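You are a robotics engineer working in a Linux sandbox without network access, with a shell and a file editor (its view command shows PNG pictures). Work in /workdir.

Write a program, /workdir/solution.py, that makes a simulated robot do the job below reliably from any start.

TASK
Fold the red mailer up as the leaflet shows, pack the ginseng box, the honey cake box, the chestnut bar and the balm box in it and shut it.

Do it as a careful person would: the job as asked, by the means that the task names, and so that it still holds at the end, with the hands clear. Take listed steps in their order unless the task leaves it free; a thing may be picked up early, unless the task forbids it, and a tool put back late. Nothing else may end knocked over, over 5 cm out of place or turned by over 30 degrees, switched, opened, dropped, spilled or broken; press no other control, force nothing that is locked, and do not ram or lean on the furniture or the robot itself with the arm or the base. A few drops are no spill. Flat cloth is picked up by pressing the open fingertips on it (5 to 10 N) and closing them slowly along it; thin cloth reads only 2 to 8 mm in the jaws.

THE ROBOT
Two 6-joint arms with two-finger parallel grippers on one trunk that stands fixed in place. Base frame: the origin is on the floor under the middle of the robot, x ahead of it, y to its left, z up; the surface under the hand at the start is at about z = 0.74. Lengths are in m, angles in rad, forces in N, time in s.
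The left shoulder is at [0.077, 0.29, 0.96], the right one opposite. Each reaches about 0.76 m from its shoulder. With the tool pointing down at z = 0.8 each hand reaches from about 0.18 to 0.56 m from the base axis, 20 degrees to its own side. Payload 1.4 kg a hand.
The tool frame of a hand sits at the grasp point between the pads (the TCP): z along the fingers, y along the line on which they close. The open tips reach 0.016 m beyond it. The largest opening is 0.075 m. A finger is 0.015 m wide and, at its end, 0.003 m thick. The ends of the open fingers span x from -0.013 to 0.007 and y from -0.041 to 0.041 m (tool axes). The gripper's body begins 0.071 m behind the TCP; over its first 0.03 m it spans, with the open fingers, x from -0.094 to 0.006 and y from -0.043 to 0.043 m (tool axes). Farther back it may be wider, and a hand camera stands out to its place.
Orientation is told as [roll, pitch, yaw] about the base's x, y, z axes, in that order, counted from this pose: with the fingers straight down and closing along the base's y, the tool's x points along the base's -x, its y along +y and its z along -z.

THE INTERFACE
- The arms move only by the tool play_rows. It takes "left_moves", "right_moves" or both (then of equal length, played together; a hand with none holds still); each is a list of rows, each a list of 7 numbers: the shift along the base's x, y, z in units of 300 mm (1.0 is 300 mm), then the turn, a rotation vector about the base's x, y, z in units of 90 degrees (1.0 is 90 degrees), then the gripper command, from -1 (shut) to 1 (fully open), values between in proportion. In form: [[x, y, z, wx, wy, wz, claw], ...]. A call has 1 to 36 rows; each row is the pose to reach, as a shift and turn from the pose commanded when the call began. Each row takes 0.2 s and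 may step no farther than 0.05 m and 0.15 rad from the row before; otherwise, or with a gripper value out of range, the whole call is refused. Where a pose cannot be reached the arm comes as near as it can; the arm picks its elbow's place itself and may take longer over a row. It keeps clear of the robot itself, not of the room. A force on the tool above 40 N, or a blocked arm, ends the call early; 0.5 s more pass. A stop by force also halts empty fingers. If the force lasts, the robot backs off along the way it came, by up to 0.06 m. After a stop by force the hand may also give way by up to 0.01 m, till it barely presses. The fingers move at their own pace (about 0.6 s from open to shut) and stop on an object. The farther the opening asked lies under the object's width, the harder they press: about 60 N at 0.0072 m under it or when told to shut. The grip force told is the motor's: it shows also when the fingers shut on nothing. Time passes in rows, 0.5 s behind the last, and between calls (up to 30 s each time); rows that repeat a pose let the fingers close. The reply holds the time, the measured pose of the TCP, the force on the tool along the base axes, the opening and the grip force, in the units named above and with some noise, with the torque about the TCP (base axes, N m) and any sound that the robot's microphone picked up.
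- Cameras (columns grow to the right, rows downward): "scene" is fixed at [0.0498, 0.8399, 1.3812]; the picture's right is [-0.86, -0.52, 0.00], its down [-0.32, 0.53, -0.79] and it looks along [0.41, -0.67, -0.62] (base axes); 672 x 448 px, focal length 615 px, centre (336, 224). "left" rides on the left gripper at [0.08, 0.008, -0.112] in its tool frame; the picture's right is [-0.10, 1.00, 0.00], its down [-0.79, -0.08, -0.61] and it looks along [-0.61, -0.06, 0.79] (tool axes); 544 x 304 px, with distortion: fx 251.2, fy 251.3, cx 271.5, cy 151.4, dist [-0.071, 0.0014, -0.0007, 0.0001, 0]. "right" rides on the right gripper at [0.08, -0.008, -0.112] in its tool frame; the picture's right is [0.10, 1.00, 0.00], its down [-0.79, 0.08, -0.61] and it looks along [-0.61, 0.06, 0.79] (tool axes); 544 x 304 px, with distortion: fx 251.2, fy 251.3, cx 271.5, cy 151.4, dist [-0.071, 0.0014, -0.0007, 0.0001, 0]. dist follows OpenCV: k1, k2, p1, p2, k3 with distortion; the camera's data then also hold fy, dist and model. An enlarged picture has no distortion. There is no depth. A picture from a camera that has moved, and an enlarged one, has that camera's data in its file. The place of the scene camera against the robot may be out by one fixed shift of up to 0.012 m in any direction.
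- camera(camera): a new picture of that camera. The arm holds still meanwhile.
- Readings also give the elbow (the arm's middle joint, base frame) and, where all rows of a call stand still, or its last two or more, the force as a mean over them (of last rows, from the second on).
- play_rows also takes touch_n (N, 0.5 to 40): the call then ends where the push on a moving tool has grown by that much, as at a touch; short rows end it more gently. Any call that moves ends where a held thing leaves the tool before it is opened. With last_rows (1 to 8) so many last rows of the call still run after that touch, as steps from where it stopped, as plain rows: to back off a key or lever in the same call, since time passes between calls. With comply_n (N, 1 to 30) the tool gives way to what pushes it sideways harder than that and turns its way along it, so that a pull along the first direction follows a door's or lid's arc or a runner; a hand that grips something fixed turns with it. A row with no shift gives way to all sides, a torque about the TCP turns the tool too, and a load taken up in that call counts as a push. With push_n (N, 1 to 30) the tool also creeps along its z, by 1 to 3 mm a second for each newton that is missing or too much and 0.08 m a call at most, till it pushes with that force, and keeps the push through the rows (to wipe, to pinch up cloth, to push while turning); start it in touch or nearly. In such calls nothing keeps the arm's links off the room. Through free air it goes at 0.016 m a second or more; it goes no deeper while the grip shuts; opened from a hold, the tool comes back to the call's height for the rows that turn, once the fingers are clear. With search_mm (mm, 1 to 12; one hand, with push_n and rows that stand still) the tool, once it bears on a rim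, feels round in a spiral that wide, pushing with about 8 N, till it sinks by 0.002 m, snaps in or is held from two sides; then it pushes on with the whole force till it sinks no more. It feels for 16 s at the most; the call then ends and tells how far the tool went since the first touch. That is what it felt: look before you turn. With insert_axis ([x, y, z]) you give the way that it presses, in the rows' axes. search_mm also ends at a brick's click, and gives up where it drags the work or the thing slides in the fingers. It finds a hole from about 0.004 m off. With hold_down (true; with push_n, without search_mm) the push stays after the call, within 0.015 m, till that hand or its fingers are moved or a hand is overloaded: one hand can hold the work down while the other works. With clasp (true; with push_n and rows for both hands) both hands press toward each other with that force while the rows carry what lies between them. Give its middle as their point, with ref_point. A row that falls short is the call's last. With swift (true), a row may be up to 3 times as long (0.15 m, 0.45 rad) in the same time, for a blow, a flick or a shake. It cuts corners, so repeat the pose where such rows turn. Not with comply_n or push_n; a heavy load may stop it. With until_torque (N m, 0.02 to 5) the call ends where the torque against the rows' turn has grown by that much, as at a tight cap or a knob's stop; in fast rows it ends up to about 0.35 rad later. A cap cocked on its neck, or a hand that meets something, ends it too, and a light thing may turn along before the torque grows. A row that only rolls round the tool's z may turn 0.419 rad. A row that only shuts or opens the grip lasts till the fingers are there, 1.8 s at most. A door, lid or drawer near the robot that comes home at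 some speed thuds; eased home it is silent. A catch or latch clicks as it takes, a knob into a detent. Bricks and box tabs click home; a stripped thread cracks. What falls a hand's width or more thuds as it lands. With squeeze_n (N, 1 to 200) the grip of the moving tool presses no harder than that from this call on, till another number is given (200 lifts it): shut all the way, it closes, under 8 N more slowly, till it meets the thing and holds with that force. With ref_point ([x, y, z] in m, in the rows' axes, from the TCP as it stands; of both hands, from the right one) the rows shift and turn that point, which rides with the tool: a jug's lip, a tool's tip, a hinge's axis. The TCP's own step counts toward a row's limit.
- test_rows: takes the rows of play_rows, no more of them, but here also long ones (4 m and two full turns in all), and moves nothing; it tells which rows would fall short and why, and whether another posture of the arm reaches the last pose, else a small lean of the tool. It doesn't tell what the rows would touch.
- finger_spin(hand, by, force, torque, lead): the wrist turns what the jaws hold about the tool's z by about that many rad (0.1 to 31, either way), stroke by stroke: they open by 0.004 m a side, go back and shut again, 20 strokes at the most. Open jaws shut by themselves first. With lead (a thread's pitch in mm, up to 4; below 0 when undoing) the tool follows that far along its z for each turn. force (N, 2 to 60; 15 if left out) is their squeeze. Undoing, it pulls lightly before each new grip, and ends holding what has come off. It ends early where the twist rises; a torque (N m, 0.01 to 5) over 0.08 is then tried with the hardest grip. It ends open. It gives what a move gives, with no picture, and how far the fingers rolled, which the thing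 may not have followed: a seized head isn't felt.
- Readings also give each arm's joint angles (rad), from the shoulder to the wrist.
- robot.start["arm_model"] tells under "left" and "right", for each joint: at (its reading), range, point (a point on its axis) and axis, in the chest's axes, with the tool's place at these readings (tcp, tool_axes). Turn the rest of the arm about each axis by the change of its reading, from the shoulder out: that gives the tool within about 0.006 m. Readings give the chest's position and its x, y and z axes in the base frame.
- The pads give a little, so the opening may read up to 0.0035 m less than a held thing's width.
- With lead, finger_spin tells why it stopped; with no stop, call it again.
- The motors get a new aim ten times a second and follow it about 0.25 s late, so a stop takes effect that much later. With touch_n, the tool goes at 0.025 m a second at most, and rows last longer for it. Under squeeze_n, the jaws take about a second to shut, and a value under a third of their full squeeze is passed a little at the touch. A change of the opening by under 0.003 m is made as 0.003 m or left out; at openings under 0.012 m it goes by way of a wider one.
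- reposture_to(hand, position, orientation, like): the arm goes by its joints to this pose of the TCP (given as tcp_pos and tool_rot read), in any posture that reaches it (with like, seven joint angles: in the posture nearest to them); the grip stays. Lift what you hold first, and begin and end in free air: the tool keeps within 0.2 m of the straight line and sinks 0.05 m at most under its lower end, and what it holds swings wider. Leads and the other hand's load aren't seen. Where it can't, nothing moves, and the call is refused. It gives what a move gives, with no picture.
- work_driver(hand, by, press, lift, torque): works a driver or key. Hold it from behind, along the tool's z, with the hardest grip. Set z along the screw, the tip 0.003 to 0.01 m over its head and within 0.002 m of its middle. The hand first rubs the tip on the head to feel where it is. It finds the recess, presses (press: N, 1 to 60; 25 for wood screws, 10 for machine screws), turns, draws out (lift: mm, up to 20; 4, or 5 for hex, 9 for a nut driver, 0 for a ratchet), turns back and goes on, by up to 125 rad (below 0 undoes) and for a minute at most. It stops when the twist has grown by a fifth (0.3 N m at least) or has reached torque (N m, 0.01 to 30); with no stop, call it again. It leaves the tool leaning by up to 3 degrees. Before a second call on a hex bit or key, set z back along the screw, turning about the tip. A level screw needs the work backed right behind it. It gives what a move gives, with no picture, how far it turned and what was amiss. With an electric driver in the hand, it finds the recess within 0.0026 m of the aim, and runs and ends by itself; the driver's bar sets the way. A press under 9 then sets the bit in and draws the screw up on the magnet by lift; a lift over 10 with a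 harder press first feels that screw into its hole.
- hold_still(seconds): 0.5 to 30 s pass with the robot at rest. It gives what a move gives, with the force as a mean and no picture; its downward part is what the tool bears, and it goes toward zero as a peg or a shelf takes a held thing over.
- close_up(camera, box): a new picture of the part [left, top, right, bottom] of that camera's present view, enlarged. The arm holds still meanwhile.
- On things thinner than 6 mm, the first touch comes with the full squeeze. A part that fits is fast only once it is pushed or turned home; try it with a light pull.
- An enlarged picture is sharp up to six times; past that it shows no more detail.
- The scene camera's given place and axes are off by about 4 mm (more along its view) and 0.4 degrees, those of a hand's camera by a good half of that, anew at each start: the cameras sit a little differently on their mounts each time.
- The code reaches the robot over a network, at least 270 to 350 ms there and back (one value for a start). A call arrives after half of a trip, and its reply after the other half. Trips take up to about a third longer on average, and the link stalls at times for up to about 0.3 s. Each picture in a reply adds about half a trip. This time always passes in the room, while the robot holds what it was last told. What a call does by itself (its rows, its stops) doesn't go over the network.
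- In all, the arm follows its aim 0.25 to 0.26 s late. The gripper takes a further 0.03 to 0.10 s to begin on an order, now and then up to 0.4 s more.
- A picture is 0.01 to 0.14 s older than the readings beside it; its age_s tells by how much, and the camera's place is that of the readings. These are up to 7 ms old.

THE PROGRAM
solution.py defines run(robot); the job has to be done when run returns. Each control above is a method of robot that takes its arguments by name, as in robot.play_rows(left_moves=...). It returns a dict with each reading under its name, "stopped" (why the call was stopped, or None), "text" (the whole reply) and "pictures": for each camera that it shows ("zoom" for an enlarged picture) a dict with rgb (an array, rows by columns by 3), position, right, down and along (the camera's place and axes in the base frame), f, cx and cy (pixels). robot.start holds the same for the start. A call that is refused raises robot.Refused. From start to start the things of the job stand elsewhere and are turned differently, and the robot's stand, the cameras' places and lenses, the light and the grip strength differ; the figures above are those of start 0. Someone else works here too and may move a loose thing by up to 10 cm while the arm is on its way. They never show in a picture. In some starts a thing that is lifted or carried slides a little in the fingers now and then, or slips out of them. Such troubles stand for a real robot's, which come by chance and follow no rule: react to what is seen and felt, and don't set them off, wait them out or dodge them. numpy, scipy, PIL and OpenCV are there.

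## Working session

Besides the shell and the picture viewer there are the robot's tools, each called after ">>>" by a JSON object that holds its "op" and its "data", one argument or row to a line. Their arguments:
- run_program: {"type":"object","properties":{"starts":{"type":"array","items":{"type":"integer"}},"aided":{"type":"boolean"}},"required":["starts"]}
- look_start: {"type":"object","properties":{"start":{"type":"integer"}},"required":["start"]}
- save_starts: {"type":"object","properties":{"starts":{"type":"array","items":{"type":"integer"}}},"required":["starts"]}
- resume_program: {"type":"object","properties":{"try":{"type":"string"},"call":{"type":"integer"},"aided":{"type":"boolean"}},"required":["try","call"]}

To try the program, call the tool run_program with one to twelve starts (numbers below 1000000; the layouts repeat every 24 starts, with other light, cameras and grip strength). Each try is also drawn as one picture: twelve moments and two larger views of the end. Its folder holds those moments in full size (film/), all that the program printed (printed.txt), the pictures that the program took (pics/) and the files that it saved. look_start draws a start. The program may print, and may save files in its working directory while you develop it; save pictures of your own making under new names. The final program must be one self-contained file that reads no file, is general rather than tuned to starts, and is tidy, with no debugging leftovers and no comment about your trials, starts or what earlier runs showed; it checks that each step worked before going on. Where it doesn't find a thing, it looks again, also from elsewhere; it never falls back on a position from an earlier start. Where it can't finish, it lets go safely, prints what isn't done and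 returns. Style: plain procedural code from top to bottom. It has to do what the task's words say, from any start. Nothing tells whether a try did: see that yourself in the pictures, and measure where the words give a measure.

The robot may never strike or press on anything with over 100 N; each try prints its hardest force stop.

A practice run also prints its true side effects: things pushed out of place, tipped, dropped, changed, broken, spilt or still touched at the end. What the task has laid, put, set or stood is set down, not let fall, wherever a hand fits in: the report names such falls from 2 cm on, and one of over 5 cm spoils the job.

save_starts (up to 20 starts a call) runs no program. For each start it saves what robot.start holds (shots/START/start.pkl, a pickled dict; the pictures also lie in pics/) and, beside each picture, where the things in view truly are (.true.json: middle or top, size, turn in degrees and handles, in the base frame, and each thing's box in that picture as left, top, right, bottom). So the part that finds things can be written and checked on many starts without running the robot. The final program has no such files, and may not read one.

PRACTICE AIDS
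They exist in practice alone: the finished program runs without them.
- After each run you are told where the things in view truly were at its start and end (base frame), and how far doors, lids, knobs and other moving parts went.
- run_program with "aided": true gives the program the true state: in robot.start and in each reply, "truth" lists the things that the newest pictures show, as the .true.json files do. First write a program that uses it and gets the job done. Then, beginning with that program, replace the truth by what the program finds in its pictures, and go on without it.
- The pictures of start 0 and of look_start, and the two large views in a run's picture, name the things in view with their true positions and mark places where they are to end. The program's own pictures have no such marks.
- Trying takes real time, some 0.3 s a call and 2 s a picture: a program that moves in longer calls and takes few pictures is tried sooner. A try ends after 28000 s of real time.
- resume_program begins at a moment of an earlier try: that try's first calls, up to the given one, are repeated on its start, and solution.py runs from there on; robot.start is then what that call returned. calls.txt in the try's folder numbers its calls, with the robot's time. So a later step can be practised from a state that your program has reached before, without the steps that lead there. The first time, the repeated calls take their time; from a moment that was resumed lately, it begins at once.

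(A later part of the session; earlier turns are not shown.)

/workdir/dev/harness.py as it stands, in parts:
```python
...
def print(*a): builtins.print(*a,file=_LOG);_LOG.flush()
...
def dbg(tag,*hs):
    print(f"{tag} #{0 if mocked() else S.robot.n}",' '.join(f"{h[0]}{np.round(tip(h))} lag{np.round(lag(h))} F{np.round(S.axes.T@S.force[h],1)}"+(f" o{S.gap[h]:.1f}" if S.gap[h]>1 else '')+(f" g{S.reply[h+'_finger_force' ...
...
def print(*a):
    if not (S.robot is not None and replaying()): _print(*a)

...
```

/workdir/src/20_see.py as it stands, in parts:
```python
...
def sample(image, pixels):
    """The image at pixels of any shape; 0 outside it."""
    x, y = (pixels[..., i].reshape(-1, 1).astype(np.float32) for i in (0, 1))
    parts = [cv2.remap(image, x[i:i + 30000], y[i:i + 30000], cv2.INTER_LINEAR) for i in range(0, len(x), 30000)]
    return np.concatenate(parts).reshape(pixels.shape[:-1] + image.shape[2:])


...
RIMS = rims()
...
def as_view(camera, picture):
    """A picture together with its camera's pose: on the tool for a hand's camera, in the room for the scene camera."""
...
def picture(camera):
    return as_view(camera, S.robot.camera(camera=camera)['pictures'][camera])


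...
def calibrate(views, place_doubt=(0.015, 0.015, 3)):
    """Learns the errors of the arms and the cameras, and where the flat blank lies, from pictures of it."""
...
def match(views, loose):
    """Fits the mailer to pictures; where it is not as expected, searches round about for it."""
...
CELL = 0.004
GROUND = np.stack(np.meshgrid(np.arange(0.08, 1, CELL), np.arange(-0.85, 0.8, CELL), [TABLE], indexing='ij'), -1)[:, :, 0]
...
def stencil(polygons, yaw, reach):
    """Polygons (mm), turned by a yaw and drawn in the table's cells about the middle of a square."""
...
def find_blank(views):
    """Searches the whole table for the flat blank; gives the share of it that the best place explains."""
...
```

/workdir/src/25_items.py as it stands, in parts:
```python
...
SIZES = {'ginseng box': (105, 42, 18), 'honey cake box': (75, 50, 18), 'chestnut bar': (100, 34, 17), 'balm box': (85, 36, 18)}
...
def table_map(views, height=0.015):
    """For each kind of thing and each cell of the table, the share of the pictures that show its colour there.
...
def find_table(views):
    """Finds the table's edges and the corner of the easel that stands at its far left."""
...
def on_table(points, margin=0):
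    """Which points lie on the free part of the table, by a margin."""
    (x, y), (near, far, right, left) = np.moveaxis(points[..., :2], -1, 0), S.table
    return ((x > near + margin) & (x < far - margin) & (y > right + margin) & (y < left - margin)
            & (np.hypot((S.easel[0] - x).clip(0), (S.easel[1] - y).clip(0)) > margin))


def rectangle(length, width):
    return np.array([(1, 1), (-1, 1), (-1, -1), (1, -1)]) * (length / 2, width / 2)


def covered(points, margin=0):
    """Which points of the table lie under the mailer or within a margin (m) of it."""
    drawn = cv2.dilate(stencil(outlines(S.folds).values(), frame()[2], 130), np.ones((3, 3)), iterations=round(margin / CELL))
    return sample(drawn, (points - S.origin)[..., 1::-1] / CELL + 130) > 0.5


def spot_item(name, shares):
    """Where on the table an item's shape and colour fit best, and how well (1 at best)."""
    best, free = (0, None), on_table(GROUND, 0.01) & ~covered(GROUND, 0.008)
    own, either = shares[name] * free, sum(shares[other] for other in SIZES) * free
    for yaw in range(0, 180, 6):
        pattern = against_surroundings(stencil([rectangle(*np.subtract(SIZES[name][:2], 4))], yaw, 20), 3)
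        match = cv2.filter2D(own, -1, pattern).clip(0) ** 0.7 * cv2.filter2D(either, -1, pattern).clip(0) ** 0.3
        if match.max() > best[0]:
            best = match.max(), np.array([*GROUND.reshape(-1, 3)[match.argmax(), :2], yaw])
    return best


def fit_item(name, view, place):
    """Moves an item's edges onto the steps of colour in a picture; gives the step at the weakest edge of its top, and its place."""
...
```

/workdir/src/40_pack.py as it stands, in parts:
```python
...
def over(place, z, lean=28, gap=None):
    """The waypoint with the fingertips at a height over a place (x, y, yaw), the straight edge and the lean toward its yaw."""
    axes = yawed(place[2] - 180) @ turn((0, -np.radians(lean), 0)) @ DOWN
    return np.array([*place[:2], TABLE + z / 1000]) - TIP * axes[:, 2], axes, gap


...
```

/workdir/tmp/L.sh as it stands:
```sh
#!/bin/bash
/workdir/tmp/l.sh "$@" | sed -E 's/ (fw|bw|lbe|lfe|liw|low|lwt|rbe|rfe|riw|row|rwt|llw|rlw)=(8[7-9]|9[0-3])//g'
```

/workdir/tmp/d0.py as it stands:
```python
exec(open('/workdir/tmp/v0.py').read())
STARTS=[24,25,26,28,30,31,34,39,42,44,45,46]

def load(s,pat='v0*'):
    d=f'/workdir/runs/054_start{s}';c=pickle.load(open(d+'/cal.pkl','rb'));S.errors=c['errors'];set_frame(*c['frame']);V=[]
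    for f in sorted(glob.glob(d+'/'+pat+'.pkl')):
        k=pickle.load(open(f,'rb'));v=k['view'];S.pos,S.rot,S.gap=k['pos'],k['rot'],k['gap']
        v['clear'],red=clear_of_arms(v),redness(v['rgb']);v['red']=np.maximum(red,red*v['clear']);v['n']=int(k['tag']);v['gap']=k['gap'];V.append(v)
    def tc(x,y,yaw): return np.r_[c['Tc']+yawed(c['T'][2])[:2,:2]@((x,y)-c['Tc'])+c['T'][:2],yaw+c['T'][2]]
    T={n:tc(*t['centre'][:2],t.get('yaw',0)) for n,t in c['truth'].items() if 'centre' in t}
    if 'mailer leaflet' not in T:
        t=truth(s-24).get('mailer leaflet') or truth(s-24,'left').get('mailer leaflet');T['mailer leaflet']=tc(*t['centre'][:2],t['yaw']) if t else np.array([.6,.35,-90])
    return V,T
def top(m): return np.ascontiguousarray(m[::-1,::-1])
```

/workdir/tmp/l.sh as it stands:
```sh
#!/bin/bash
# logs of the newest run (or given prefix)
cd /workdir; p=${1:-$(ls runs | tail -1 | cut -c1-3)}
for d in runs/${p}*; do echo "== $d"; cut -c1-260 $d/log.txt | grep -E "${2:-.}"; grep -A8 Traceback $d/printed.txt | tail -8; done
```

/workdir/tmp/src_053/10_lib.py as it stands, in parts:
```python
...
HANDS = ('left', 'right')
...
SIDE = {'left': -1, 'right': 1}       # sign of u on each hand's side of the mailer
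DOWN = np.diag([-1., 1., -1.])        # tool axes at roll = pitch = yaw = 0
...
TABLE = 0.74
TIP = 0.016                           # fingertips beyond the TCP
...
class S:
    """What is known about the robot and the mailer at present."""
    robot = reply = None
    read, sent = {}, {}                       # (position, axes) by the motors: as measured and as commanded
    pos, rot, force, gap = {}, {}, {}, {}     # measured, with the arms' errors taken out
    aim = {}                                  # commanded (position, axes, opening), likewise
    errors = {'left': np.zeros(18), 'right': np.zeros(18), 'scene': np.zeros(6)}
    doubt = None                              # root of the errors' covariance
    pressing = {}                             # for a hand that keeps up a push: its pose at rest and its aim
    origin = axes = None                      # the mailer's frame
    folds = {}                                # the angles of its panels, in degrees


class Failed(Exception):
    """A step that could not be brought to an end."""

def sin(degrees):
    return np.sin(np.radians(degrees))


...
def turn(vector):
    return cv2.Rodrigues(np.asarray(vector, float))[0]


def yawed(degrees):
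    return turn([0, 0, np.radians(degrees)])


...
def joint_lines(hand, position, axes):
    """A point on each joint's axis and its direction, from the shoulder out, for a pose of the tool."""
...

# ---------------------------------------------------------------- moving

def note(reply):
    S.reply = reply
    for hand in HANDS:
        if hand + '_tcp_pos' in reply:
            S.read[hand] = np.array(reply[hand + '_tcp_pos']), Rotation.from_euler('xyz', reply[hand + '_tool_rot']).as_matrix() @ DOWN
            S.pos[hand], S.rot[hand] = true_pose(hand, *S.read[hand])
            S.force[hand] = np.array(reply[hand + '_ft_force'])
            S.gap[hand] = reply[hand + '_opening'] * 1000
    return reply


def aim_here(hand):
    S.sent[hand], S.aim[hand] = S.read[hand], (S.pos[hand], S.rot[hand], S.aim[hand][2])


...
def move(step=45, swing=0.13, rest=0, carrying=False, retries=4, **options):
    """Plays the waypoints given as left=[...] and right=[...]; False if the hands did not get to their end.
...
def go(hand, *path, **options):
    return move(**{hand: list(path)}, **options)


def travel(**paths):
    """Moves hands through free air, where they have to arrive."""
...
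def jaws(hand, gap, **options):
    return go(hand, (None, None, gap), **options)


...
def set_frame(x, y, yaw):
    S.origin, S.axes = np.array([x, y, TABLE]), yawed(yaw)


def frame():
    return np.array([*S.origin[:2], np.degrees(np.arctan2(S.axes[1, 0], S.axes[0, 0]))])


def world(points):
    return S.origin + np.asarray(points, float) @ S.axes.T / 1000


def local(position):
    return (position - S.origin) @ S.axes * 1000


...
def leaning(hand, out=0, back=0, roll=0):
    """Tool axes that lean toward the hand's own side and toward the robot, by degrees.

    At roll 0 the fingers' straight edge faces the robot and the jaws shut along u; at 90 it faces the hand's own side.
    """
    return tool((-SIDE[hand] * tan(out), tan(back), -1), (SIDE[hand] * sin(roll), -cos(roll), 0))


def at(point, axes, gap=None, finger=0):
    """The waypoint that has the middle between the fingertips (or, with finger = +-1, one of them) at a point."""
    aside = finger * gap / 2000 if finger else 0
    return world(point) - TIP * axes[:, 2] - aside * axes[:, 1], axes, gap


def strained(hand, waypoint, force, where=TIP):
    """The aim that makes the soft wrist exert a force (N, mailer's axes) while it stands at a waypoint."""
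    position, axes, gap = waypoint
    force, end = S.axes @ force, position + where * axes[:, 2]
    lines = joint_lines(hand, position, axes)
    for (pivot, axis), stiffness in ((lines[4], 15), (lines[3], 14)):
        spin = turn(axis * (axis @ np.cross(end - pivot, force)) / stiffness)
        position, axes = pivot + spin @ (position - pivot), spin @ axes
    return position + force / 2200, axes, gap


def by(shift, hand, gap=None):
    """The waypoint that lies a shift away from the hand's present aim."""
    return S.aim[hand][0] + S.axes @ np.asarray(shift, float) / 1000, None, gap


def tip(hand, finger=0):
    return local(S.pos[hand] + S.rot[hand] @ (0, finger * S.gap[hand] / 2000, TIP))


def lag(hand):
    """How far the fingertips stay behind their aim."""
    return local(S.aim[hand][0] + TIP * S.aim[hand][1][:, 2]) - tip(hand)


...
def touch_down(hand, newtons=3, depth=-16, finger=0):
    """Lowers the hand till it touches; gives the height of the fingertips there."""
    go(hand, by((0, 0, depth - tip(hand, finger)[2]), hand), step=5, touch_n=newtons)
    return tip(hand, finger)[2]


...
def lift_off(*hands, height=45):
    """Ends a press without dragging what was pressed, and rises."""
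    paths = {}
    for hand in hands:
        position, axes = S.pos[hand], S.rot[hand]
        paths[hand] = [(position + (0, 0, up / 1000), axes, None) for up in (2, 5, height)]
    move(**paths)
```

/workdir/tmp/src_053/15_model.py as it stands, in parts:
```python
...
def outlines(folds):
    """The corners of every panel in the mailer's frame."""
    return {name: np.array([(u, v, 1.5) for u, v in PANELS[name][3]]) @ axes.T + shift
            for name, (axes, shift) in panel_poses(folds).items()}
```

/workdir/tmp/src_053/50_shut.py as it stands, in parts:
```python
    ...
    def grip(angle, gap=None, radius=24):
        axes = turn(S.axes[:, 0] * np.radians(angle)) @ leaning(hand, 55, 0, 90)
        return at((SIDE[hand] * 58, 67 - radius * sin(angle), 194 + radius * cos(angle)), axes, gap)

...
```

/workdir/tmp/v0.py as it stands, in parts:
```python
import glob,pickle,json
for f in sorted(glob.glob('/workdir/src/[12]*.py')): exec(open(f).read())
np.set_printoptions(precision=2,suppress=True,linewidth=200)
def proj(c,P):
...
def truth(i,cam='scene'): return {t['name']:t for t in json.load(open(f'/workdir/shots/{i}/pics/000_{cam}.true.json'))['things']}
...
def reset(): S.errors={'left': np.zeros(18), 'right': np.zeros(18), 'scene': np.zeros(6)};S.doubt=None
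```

```bash
cd /workdir && cp -r src tmp/src_054 && python3 - <<'E'
p='src/10_lib.py';s=open(p).read()
s=s.replace('''    folds = {}                                # the angles of its panels, in degrees
''','''    folds = {}                                # the angles of its panels, in degrees
    table = easel = None                      # the table's near, far, right and left edges; the easel's near right corner
    items = {}                                # the places (x, y, yaw) of the things that lie on the table
    clicks = 0                                # how many were heard
''')
s=s.replace('''    S.reply = reply
    for hand''','''    S.reply = reply
    S.clicks += sum(line.count('click') for line in reply.get('text', '').splitlines() if 'heard' in line)
    for hand''')
s=s.replace('''# ---------------------------------------------------------------- moving
''','''def room(points):
    """How far points are from the wall and from the easel, which leans back."""
    x, y, z = np.moveaxis(points, -1, 0)
    ahead, aside = (S.easel[0] + 0.6 * (z - TABLE) - x) * 0.85, S.easel[1] - y
    return np.minimum(S.table[1] - x, np.hypot(ahead.clip(0), aside.clip(0)) + np.maximum(ahead, aside).clip(None, 0))


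def slack(hand, position, axes, _=None):
    """By how many degrees or mm a pose keeps off the arm's limits, the trunk, the furniture and the folded mailer."""
    _, (shoulder, across), (elbow, _), (pitch, _), (wrist, hinge), _ = joint_lines(hand, position, axes)
    forearm, link = pitch - elbow, wrist - pitch
    bend = np.degrees(np.arctan2(np.cross(forearm, link) @ across, forearm @ link)) - 14
    roll = np.degrees(np.arccos(np.clip(-axes[:, 0] @ hinge, -1, 1)))
    spheres = np.array([(0, -38, 12, 4), (0, 38, 12, 4), (-85, -35, -65, 12), (-85, 35, -65, 12), (0, -35, -80, 12),
                        (0, 35, -80, 12), (85, 0, -118, 20), (-44, 0, -166, 66)])
    points, radii = np.vstack([position + spheres[:, :3] @ axes.T / 1000, pitch]), np.append(spheres[:, 3], 66)
    gaps = [room(points) * 1000, np.linalg.norm((points - (0.161, 9, 0.876)).clip(0), axis=1) * 1000]
    for middle, half in (((0, 0, 0), (112, 70, 66)), ((0, 70, 160), (155, 12, 95))) if 'back' in S.folds else ():
        gaps.append(np.linalg.norm((np.abs(local(points) - middle) - half).clip(0), axis=1))
    return min(88 - abs(bend), 118 - roll, 511 - np.linalg.norm(pitch - shoulder) * 1000, (gaps - radii).min())


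# ---------------------------------------------------------------- moving
''')
s=s.replace('''def strained(''','''def over(place, z, lean=0, tilt=0, gap=None):
    """The waypoint with the fingertips at a height over a place (x, y, yaw), the straight edge and the lean toward its yaw."""
    axes = yawed(place[2] - 180) @ turn((np.radians(tilt), 0, 0)) @ turn((0, -np.radians(lean), 0)) @ DOWN
    return np.array([*place[:2], TABLE + z / 1000]) - TIP * axes[:, 2], axes, gap


def strained(''')
open(p,'w').write(s)
E
cat > src/28_ready.py <<'E'


# ---------------------------------------------------------------- getting to know the place

HIGH_LOOKS = (0.34, 0.16, 0), (0.41, 0.36, 0), (0.33, 0.52, 80), (0.24, 0.40, 0)
LOW_LOOKS = ((130, -40, 170, 0, 0, 0), (130, -15, 80, 0, 25, 0), (130, -68, 80, 21, 0, 90),
             (130, 20, 80, 40, 30, 92), (200, -40, 80, 48, 10, 0), (160, -60, 80, 22, 8, -70))


def high_pictures(looks, hands=HANDS):
    views = []
    for x, y, roll in looks:
        travel(**{hand: [(np.array([x, -SIDE[hand] * y, 0.96]), yawed(SIDE[hand] * roll) @ DOWN, 75)] for hand in hands})
        views += [picture(camera) for camera in hands + (('scene',) if y > 0.38 else ())]
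    return views


def low_pictures(looks):
    """Pictures of the flat blank from postures like those in which the hands will work."""
    place, views = frame(), []
    set_frame(0.38, np.clip(place[1], -0.1, 0.03), -90)
    for u, v, z, *lean in looks:
        travel(**{hand: [at((SIDE[hand] * u, v, z), leaning(hand, *lean), 75)] for hand in HANDS})
        views += [picture(hand) for hand in HANDS]
    set_frame(*place)
    return views


def survey():
    """Finds the blank, learns the errors of the arms and cameras from it, and finds the table and the items."""
    views = high_pictures(HIGH_LOOKS)
    if find_blank(views) < 0.4:
        views += high_pictures([(x - 0.05, y + 0.04, roll + 30) for x, y, roll in HIGH_LOOKS])
        if find_blank(views) < 0.3:
            raise Failed('the flat red mailer was not found')
    views += low_pictures(LOW_LOOKS)
    calibrate(views)
    find_table(views)
    shares = table_map(views)
    for name in SIZES:
        score, S.items[name] = spot_item(name, shares)
        if score < 0.2:
            search_for(name)


# ---------------------------------------------------------------- handling the items

def hand_for(name):
    return 'left' if S.items[name][1] > S.origin[1] else 'right'


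def toward_shoulder(hand, place):
    return np.degrees(np.arctan2(-0.3 * SIDE[hand] - place[1], 0.06 - place[0]))


def apart(one, other, period=360):
    """The difference between two angles, the short way round."""
    return (one - other + period / 2) % period - period / 2


def search_for(name):
    """Looks over the whole table for an item."""
    views = high_pictures(HIGH_LOOKS[1:] + ((0.42, 0.3, -50),))
    score, place = spot_item(name, table_map(views))
    if score < 0.2:
        raise Failed(f'the {name} was not found')
    S.items[name] = place


def sight(name):
    """Finds an item's exact place from close by, from one side after another."""
    eyes = []
    for attempt in range(6):
        if attempt == 3:
            search_for(name)
        hand, (x, y, yaw), stances = hand_for(name), S.items[name], []
        for twist in range(0, 360, 30):
            for lean in (-12, 0, 14, 28):
                for tilt in (-15, 0, 15):
                    axes = over((x, y, yaw + twist), 0, lean, tilt)[1]
                    position = (x, y, TABLE + 0.018) - axes @ (-0.035, 0, 0.135)
                    eye = position + axes @ (0.08, 0, -0.112)
                    merit = (min(slack(hand, position, axes), 18) * 5 + min([0.13] + [np.linalg.norm(eye - seen) for seen in eyes]) * 500
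                             - abs(apart(twist, 0, 180)) / 3 - abs(apart(yaw + twist, 180 + 20 * SIDE[hand])) / 10 - abs(lean) / 2 - abs(tilt))
                    stances.append((merit, position, axes, eye))
        _, position, axes, eye = max(stances, key=lambda stance: stance[0])
        travel(**{hand: [(position, axes, 75)]})
        view = picture(hand)
        score, rough = spot_item(name, table_map([view]))
        step, place = fit_item(name, view, rough if score > 0.45 else S.items[name])
        moved = np.hypot(*(place - S.items[name])[:2]) > 0.035
        dbg_item(name, score, step, place)
        if step > 0.24 and score > 0.12:
            S.items[name] = place
            if not moved:
                return
        eyes = [] if moved else eyes + [eye]
    raise Failed(f'the {name} was not seen clearly')


def footprint(name, place):
    """Points all over the underside of an item at a place."""
    length, width, _ = np.divide(SIZES[name], 2000)
    points = np.stack(np.meshgrid(np.linspace(-length, length, 7), np.linspace(-width, width, 3), [TABLE]), -1).reshape(-1, 3)
    return points @ yawed(place[2]).T + (*place[:2], 0)


def packing_grip(hand, place):
    """From which of its ends an item is best taken for packing, and the slack of that grip."""
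    grips = [place + (0, 0, flip) for flip in (0, 180)]
    slacks = [min(slack(hand, *over(grip, z, 28)) for z in (0, 70)) for grip in grips]
    best = np.argmax([min(free, 15) - abs(apart(grip[2], 180)) / 90 for grip, free in zip(grips, slacks)])
    return grips[best], slacks[best]


def take(name, place, lean, tilt=0, spare=22):
    """Grips an item by its long sides, low down; False, with the hand lifted and open again, if that failed."""
    hand, width = hand_for(name), SIZES[name][1]
    twisted = abs(apart(place[2], S.items[name][2], 180)) > 5
    gap = min(75, width + spare + 12 * twisted)
    travel(**{hand: [over(place, 70, lean, tilt, gap), over(place, 34, lean, tilt)]})
    if touch_down(hand, depth=-8) < 12 + gap / 2 * abs(sin(tilt)):
        go(hand, by((0, 0, 4), hand))
        jaws(hand, 0, squeeze_n=15, rest=3)
        dbg('gripped', hand)
        if -6 < S.gap[hand] - width < 4 + 16 * twisted:
            return True
    release(hand, gap)
    return False


def release(hand, gap, height=70):
    go(hand, (S.pos[hand], S.rot[hand], gap), rest=2, squeeze_n=200)
    go(hand, by((0, 0, 25), hand), step=12)
    go(hand, by((0, 0, height - 25), hand))


def parking_plan(name, free):
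    """Chooses a grip, and a place with room around it from which the item is easily packed."""
    hand, start = hand_for(name), S.items[name]
    free = free.copy()
    for other in S.items.keys() - {name}:
        for point in footprint(other, S.items[other]):
            free = np.minimum(free, np.linalg.norm(GROUND - point, axis=-1) * 1000 - 22).astype(np.float32)
    grips = [(start + (0, 0, flip + twist), lean, tilt, abs(twist) / 2 + abs(tilt) / 2 + abs(lean - 14) / 14)
             for flip in (0, 180) for twist in (0, -25, 25) for lean in (-14, 0, 14, 28, 38) for tilt in (0, -12, 12)]
    grips.sort(key=lambda grip: grip[3] - 2 * min(10, *(slack(hand, *over(grip[0], z, *grip[1:3])) for z in (0, 70))))
    cells, goals = GROUND[::3, ::3][(free > 12)[::3, ::3] & (SIDE[hand] * (GROUND[::3, ::3, 1] - S.origin[1]) < 0)], []
    for turned in range(-75, 76, 15):
        spaces = sample(free, as_cells(footprint(name, (0, 0, start[2] + turned)) + cells[:, None])).min(1)
        costs = np.linalg.norm(cells[:, :2] - start[:2], axis=1) * 100 + abs(turned) / 15 - spaces.clip(None, 14) * 3
        goals += [(cost, (*cell[:2], turned)) for cost, cell in zip(costs, cells)]
    for place, lean, tilt, _ in grips[:4]:
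        for _, (x, y, turned) in sorted(goals)[:600]:
            goal = np.array([x, y, place[2] + turned])
            if (packing_grip(hand, np.array([x, y, start[2] + turned]))[1] > 16
                    and min(slack(hand, *over(stop, 15, lean, tilt)) for stop in (goal, (goal + place) / 2)) > 6):
                return place, goal, lean, tilt
    raise Failed(f'there is no room for the {name}')


def set_aside(name, free):
    """Moves an item till it lies where there is room (free, in mm for each cell of the table) and the hand can take it."""
    for attempt in range(5):
        sight(name)
        hand, start = hand_for(name), S.items[name]
        if sample(free, as_cells(footprint(name, start))).min() > 2 and packing_grip(hand, start)[1] > 5:
            return
        place, goal, lean, tilt = parking_plan(name, free)
        dbg_plan(name, place, goal, lean, tilt)
        if take(name, place, lean, tilt, spare=22 - 10 * (attempt % 2)):
            level = tip(hand)[2]
            if go(hand, *[over(stop, level + up, lean, tilt) for stop, up in ((place, 24), (goal, 24), (goal, 6))], step=30, carrying=True):
                touch_down(hand, 2.5, depth=level - 12)
            S.items[name] = np.array([*(S.pos[hand] + TIP * S.rot[hand][:, 2])[:2], start[2] + goal[2] - place[2]])
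            release(hand, S.gap[hand] + 20 if S.gap[hand] > 20 else 75)
    raise Failed(f'the {name} could not be moved aside')


# ---------------------------------------------------------------- making room and laying the blank straight

CENTRE = np.array([0, 0.055, 0])      # the middle of the flat blank's area


def clear_place(place, margin, nearest=0):
    """The place closest to a given one, and no nearer to the robot than a limit, where the flat blank keeps off the furniture."""
    rim = np.vstack(list(RIMS.values()))[::3] @ yawed(place[2]).T / 1000 + (*place[:2], TABLE)
    shifts = np.array([(x, y, 0) for x in np.arange(0, -0.12, -0.005) for y in np.arange(0, -0.2, -0.005) if x == 0 or place[0] + x >= nearest])
    return place + shifts[(np.minimum(room(rim + shifts[:, None]).min(1), margin) * 10 - np.linalg.norm(shifts, axis=1)).argmax()]


def way_to(goal):
    """The places through which the flat blank is slid."""
    ends = [np.array([*(yawed(yaw) @ CENTRE + (x, y, 0))[:2], yaw]) for x, y, yaw in (frame(), goal)]
    ends[0][2] = goal[2] + apart(ends[0][2], goal[2])
    count = int(max(np.hypot(*(ends[1] - ends[0])[:2]) / 0.03, abs(ends[1][2] - ends[0][2]) / 8)) + 2
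    return [clear_place(stop - yawed(stop[2]) @ CENTRE, 0.015) for stop in np.linspace(*ends, count)[1:]]


def choose_places():
    """Where the mailer is to be for each part of the job, so that it stays on the table and within the arms' range."""
    near = S.table[0]
    S.places = {'prising': clear_place(np.array([max(0.42, near + 0.14), -0.02, -102]), 0.022, 0.398),
                'walls': (0.378, -0.02, -100), 'ears': (0.376, -0.01, -88),
                'sides': (max(0.376, near + 0.085), -0.01, -88), 'lid': (max(0.387, near + 0.085), -0.01, -96)}


def free_space(areas):
    """For each cell of the table, its distance (mm) from the table's edges and from polygons around the mailer's places."""
    free = on_table(GROUND, 0.008) & (room(GROUND) > 0.035)
    for place, polygons in areas:
        free &= ~covered(GROUND, 0, place, polygons)
    return cv2.distanceTransform(free.astype(np.uint8), cv2.DIST_L2, 5) * CELL * 1000


def make_room():
    """Moves aside the items that lie in the way of the blank or of the hands that fold it."""
    flat = [*outlines({}).values(), rectangle(120, 340)]
    areas = [(place, flat) for place in (frame(), *way_to(S.places['prising']), S.places['walls'])]
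    areas += [(S.places['walls'], [rectangle(255, 235) + (127, 117)])]
    areas += [(S.places[part], [rectangle(580, 100) - (0, 40), rectangle(500, 270)]) for part in ('ears', 'sides')]
    free = free_space(areas)
    for name in sorted(SIZES, key=lambda name: -abs(S.items[name][1])):
        if sample(free, as_cells(footprint(name, S.items[name]))).min() < 22:
            set_aside(name, free)


def slide_blank(way):
    """Slides the flat blank through some places, under the fingertips of both hands."""
    spots = np.array([(u, v, 0) for u in range(-220, 221, 20) for v in range(-100, 281, 20)
                      if all(covered(world((u + du, v + dv, 0))) for du, dv in rectangle(36, 36))])
    tracks = np.array([spots @ yawed(yaw).T / 1000 + (x, y, 0) for x, y, yaw in (frame(), *way)])

    def above(hand, point, z):
        return over((*point[:2], 180 + 25 * SIDE[hand]), z, 10, 0, 0)

    ends = tracks[[0, len(way) // 2, -1]].swapaxes(0, 1)
    slacks = [np.array([min(slack(hand, *above(hand, point, 0)) for point in points) for points in ends]) for hand in HANDS]
    spacing = (tracks[:, :, None, 1] - tracks[:, None, :, 1]).min(0) * 1000
    inland = (tracks[..., 0].min(0) - S.table[0]) * 1000
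    merit = np.minimum(np.minimum(slacks[0], inland)[:, None], np.minimum(np.minimum(slacks[1], inland), spacing - 195)).clip(None, 25)
    chosen = dict(zip(HANDS, np.unravel_index((merit - np.abs(spacing - 240) / 100).argmax(), merit.shape)))
    dbg_plan('slide', spots[chosen['left']], spots[chosen['right']], merit.max(), len(way))
    travel(**{hand: [above(hand, tracks[0, i], z) for z in (110, 16)] for hand, i in chosen.items()})
    level = {hand: touch_down(hand) - 2 for hand in HANDS}
    press = dict(step=8, push_n=7, insert_axis=[0, 0, -1])
    move(**{hand: [above(hand, point, level[hand]) for point in tracks[[0, 0, *range(len(tracks))], i]] for hand, i in chosen.items()}, **press)
    dbg('dragged', *HANDS)
    move(**{hand: [by(lag(hand) * (1, 1, 0), hand)] for hand in HANDS}, **press)
    dbg('more', *HANDS)
    lift_off(*HANDS, height=60)
    for hand in HANDS:
        aim_here(hand)
    set_frame(*way[-1])


def lay_straight():
    """Brings the flat blank to the place where its folding begins."""
    goal = S.places['prising']
    for _ in range(7):
        match(high_pictures(HIGH_LOOKS[:1]) + [picture('scene')], ())
        dbg_look('blank')
        if np.hypot(*(frame() - goal)[:2]) < 0.016 and abs(apart(frame()[2], goal[2])) < 4 and frame()[0] > goal[0] - 0.008:
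            calibrate(low_pictures(LOW_LOOKS[1:4]), (0.004, 0.004, 1))
            return
        slide_blank([place for place in way_to(goal) if abs(apart(place[2], frame()[2])) < 50])
    raise Failed('the blank could not be laid straight')
E
python3 - <<'E'
p='/workdir/src/25_items.py';s=open(p).read()
a=s.index("def covered");b=s.index("def spot_item")
s=s[:a]+'''def covered(points, margin=0, place=None, polygons=None):
    """Which points of the table lie under the mailer (or under polygons in its frame), or within a margin (m) of it."""
    x, y, yaw = frame() if place is None else place
    drawn = cv2.dilate(stencil(polygons or outlines(S.folds).values(), yaw, 100), np.ones((3, 3)), iterations=round(margin / CELL))
    return sample(drawn, (points - (x, y, 0))[..., 1::-1] / CELL + 100) > 0.5


def as_cells(points):
    return (points - GROUND[0, 0])[..., 1::-1] / CELL


'''+s[b:]
open(p,'w').write(s)
p='/workdir/src/28_ready.py';s=open(p).read()
s=s.replace('''    spots = np.array([(u, v, 0) for u in range(-220, 221, 20) for v in range(-100, 281, 20)
                      if all(covered(world((u + du, v + dv, 0))) for du, dv in rectangle(36, 36))])
''','''    spots = np.array([(u, v, 0) for u in range(-220, 221, 20) for v in range(-100, 281, 20)])
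    spots = spots[covered(world(spots[:, None] + np.c_[rectangle(36, 36), np.zeros(4)])).all(1)]
''')
open(p,'w').write(s)
p='/workdir/src/10_lib.py';s=open(p).read()
s=s.replace("    clicks = 0 ","    places = {}                               # where the mailer is to be for each part of the job\n    clicks = 0 ")
open(p,'w').write(s)
E
cat > tmp/lay.py <<'E'
exec(open('/workdir/tmp/d0.py').read())
L={}
for i in range(24):
    T={}
    for c in('left','right','scene'): T.update(truth(i,c))
    T={n:np.r_[t['centre'][:2],t.get('yaw',0)] for n,t in T.items() if 'centre' in t}
    if i+24 in STARTS:
        V,T2=load(i+24);V=[v for v in V if v['n']<33];T={**T2,**T}
    else:
        reset();st=pickle.load(open(f'/workdir/shots/{i}/start.pkl','rb'));note(st);V=[as_view(c,p) for c,p in st['pictures'].items()];set_frame(*T['red mailer']);calibrate(V)
    S.folds={};find_table(V);L[i]=dict(table=S.table,easel=S.easel,blank=T['red mailer'],items={n:T[n] for n in SIZES if n in T})
    e=T.get('mailer leaflet');c=e[:2]+yawed(e[2])[:2,:2]@(.2175,-.078) if e is not None else 0
    if i+24 not in STARTS and e is not None: L[i]['easel']=tuple(c)
    print(i,np.round(S.table,3),np.round(S.easel,3),np.round(c,3),len(L[i]['items']))
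pickle.dump(L,open('/workdir/dev/layouts.pkl','wb'))
E
sed -i 's#src/\[12\]\*.py#src/[12]*.py#' tmp/v0.py; sed -i 's/precision=2/precision=3/' tmp/v0.py; python3 tmp/lay.py
```

```text
0 [ 0.176  0.74  -0.494  0.65 ] [0.512 0.178] [0.529 0.166] 4
1 [ 0.224  0.788 -0.494  0.65 ] [0.588 0.21 ] [0.601 0.203] 4
2 [ 0.18   0.744 -0.542  0.602] [0.54 0.17] [0.554 0.162] 4
3 [ 0.228  0.792 -0.55   0.594] [0.6   0.154] 0 4
4 [ 0.28   0.844 -0.49   0.654] [0.624 0.19 ] [0.613 0.21 ] 4
5 [ 0.232  0.796 -0.494  0.65 ] [0.6   0.214] 0 4
6 [ 0.324  0.888 -0.65   0.494] [0.7   0.062] [0.522 0.132] 4
7 [ 0.232  0.796 -0.446  0.698] [0.6   0.226] [0.612 0.218] 4
8 [ 0.18   0.744 -0.494  0.65 ] [0.544 0.218] 0 4
9 [ 0.228  0.792 -0.602  0.542] [0.588 0.106] 0 4
10 [ 0.18   0.744 -0.59   0.554] [0.544 0.118] [0.548 0.107] 4
11 [ 0.176  0.74  -0.494  0.65 ] [0.532 0.202] 0 4
12 [ 0.18   0.744 -0.538  0.606] [0.544 0.126] 0 4
13 [ 0.232  0.796 -0.542  0.602] [0.584 0.174] 0 4
14 [ 0.228  0.792 -0.542  0.602] [0.604 0.118] 0 4
15 [ 0.228  0.792 -0.594  0.55 ] [0.58 0.13] [0.596 0.119] 4
16 [ 0.224  0.788 -0.594  0.55 ] [0.592 0.106] 0 4
17 [ 0.284  0.848 -0.442  0.702] [0.636 0.238] 0 4
18 [ 0.176  0.74  -0.642  0.502] [0.54  0.078] [0.564 0.062] 4
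19 [ 0.216  0.78  -0.542  0.602] [0.552 0.166] 0 4
20 [ 0.176  0.74  -0.438  0.706] [0.544 0.258] [0.55  0.265] 4
21 [ 0.224  0.788 -0.646  0.498] [0.604 0.03 ] [0.616 0.026] 4
22 [ 0.18   0.744 -0.642  0.502] [0.544 0.066] [0.555 0.058] 4
23 [ 0.176  0.74  -0.59   0.554] [0.536 0.122] 0 4
```

```bash
cd /workdir && tmp/L.sh 053 | cut -c1-175 | tail -42
```

```text
held #282 r[ 61 54 119] lag[-3 1 4] F[ 0.6 -0.7 0.3] l=-4 rlw=152 |M[-1.  0.  1.] 2
rest #283 r[120 32 123] lag[ 1 -0 -0] F[-0.1 -1.2 0.6] |M[-1.  0.  2.] 2
look #287 err [ 0.5  0.3 -0.3] sd [0.8 1.1 0.3] [139, 38, 168] lid=-1/-4 right wing=91/90
behind #296 l[-139 100 130] lag[-1 2 2] F[ 1.3 -1.2 0.5] llw=1 |M[ 1. -0.  2.] 0
45 #297 l[-133  45 122] lag[ 1 -7 1] F[-2.1 2.9 -0.5] llw=20 |M[ 0. -2.  3.] 0 tilt2
120 #298 l[-98 43 124] lag[15 -8 -1] F[-2.7 3.1 -0.6] l=9 |M[ 1. -1.  3.] 0 tilt2
wing #301 l[-59 52 118] lag[3 4 5] F[-1.4 -3  0.9] llw=149 l=-4 |M[3. 2. 1.] -2
held #302 l[-59 52 119] lag[3 3 4] F[-1.6 -1.2 0.5] llw=149 l=-4 |M[3. 2. 1.] -2
rest #303 l[-122  31 124] lag[ 2 0 -1] F[ 0 -0.1 0.7] |M[3. 2. 2.] -2
look #307 err [-0.2  0.8  0.6] sd [0.7 0.7 0.3] [58, 165, 42] lid=-1/-4 left wing=91/88
pinched #310 l[-57 67 219] lag[-1 -0 -1] F[-0.3 1.2 0.9] o2.5 g28 T0.04 l=1 |M[-0.  0.  2.] 0
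bent #311 l[-56 41 199] lag[-2 2 -0] F[-1.3 -1.6 1.8] o2.5 g28 T-0.01 l=2 tf=76 |M[-0.  0.  1.] 0
let go #314 l[-57 47 212] lag[-1 3 -1] F[-0.6 -0.5 -0.1] o40.3 l=2 tf=43 |M[-0.  0.  2.] 0
look #321 err [ 0.3 -0.1 -0.5] sd [1.  1.  0.4] [142, 107, 214] lid=3/1 flap=39/43 left wing=90/88 right wing=87/90
(10, 54, 99) #324 l[ 29 52 226] lag[-1 -3 -3] F[-2.5 -0.6 1.2] o74.2 r[37 72 41] lag[1 2 1] F[-0.1 1.5 -0.4] l=8 tf=48 |M[ 1. -4.  2.] -0
(10, 54, 99) #325 l[ 29 49 224] lag[-1 -4 -4] F[1.4 2.2 2.5] o74.2 r[37 72 41] lag[1 2 1] F[-0.3 0.5 -0.8] l=9 tf=49 |M[ 2. -5.  1.] -0
(21, 66, 99) #326 l[ 29 20 199] lag[-1 -3 -4] F[-0.1 0.6 5 ] o74.2 r[37 72 41] lag[1 2 1] F[-0.2 0.1 0.3] l=21 tf=65 |M[ 2. -5.  1.] -0
(31, 78, 20) #327 l[ 29 -12 170] lag[-1 4 -2] F[-1.2 -1.7 3.4] o59.4 r[37 72 41] lag[1 2 1] F[ 0.4 0 -0.6] l=36 tf=64 |M[ 2. -2.  1.] -0
(31, 78, 20) #328 l[ 28 -10 171] lag[ 0 9 -0] F[-1.7 -3.3 3.8] o59.4 r[37 72 41] lag[1 2 1] F[-0.1 1.3 -0.4] l=36 tf=63 |M[ 2. -2.  1.] -0
(31, 78, 20) #329 l[ 28 -7 171] lag[ 0 11 1] F[ 0.1 -2.7 3.2] o59.8 r[37 73 41] lag[1 1 1] F[ 0.1 -0.2 -1.2] l=36 tf=66 |M[ 3. -1.  1.] -0
(38, 90, 8) #330 l[ 28 -19 152] lag[ 0 14 -1] F[ 0.6 -4.2 5.3] o52.6 r[37 75 41] lag[ 1 -1 1] F[-0.2 1.5 -1 ] l=42 tf=74 |M[3. 0. 1.] -0
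(43, 102, 2) #331 l[ 27 -26 133] lag[ 1 20 3] F[ 0.5 -4.7 5 ] o47.2 r[37 78 41] lag[ 1 -4 1] F[-0.3 2.4 -0.3] l=51 tf=80 |M[3. 5. 1.] -1
(43, 102, 2) #332 l[ 25 -19 136] lag[ 3 23 3] F[ 0.6 -4.8 4.4] o47.2 r[37 80 40] lag[ 1 -6 2] F[-0.6 2.9 -0.2] l=49 tf=85 |M[3. 8. 2.] -2
(43, 102, 2) #333 l[ 25 -15 135] lag[ 3 24 5] F[-0.8 -6.1 4.1] o47.2 r[37 81 40] lag[ 1 -7 2] F[ 0.1 2.7 -0.3] l=48 tf=94 |M[3. 9. 2.] -2
(48, 112) #334 l[ 25 -13 125] lag[ 3 21 6] F[-1.1 -5.1 4.3] o42.1 r[37 81 40] lag[ 1 -7 2] F[-0  3.3 -0.4] l=52 tf=115 |M[ 3. 10.  2.] -2
(55, 116) #335 l[ 25 -18 109] lag[ 3 19 11] F[ 0 -5.2 2.9] o42.1 r[37 82 40] lag[ 1 -8 2] F[-0.5 3.9 -0.4] l=62 tf=120 |M[ 3. 10.  2.] -2
(55, 116) #336 l[ 25 -17 115] lag[ 3 16 10] F[-0.5 -4.6 2.2] o42.1 r[37 82 40] lag[ 1 -8 2] F[ 0.2 3.5 -1.5] l=59 tf=120 |M[ 3. 11.  2.] -2
(62, 116) #337 l[ 26 -21 104] lag[ 2 14 7] F[-0.7 -4.3 3 ] o41.8 r[37 82 40] lag[ 1 -8 2] F[0.4 3.4 0.3] l=64 tf=119 |M[ 3. 11.  1.] -2
(67, 114) #338 l[ 26 -22 92] lag[ 2 11 7] F[-0.5 -2.5 1.9] o45.4 r[37 82 40] lag[ 1 -8 2] F[0.2 3.4 0 ] l=68 tf=117 |M[ 3. 11.  1.] -2
(71, 111) #339 l[ 26 -23 87] lag[2 8 4] F[-0.3 -2.9 1.9] o49.3 r[37 82 40] lag[ 1 -8 2] F[-0.7 2.6 -0.5] l=68 tf=114 |M[ 3. 10.  1.] -2
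(71, 111) #340 l[ 26 -24 85] lag[2 6 4] F[-1.4 -3.8 1.5] o49.3 r[37 82 40] lag[ 1 -8 2] F[0.3 3.5 0.1] l=69 tf=112 |M[ 3. 10.  1.] -2
eased #342 l[ 29 -46 91] lag[ -4 -10 -5] F[-0.4 0.3 2.2] o74.9 r[37 76 40] lag[0 1 0] F[ 0.2 -0.3 0 ] l=66 tf=102 |M[ 4. -1.  1.] -3
down77 #343 l[ 28 -50 83] lag[ -5 -10 -5] F[ 0.3 -0.4 3.4] o74.9 l=73 tf=101 |M[ 4. -1.  1.] -3
down82 #344 l[ 28 -51 76] lag[-4 -8 -4] F[0.4 1.4 2.7] o74.9 l=78 tf=99 |M[ 4. -1.  1.] -3
down86 #345 l[ 28 -53 69] lag[-4 -7 -4] F[0.2 1.1 3 ] o74.9 l=83 tf=96 |M[ 4. -1.  1.] -3
down90 #346 l[ 28 -53 63] lag[-4 -6 -2] F[-0.5 -0.2 2.7] o74.9 l=89 tf=91 |M[ 4. -1.  1.] -3
pressed #349 l[ 25 -53 58] lag[-7 -9 -6] F[ 0.6 -1.2 7.8] o74.9 l=91 tf=89 |M[ 3. -2.  1.] -3
pressed #351 l[ 24 -54 56] lag[-11 -15 -11] F[-0.2 -0.9 12.3] o74.9 l=91 tf=89 |M[ 3. -2.  1.] -3
pressed #352 l[ 24 -53 56] lag[-11 -15 -11] F[-0.8 -0.5 10.9] o74.9 l=91 tf=89 |M[ 3. -2.  1.] -3
off #354 l[ 21 -54 126] lag[2 1 1] F[-0.2 0.6 -1.3] o74.5 l=91 tf=89 |M[ 3. -2.  1.] -3
look #359 err [-1.   0.8  0.2] sd [1.2 1.3 0.4] [100, 150, 185] lid=87/91
end #361  l=91 tf=89 |M[1. 1. 1.] -0
```

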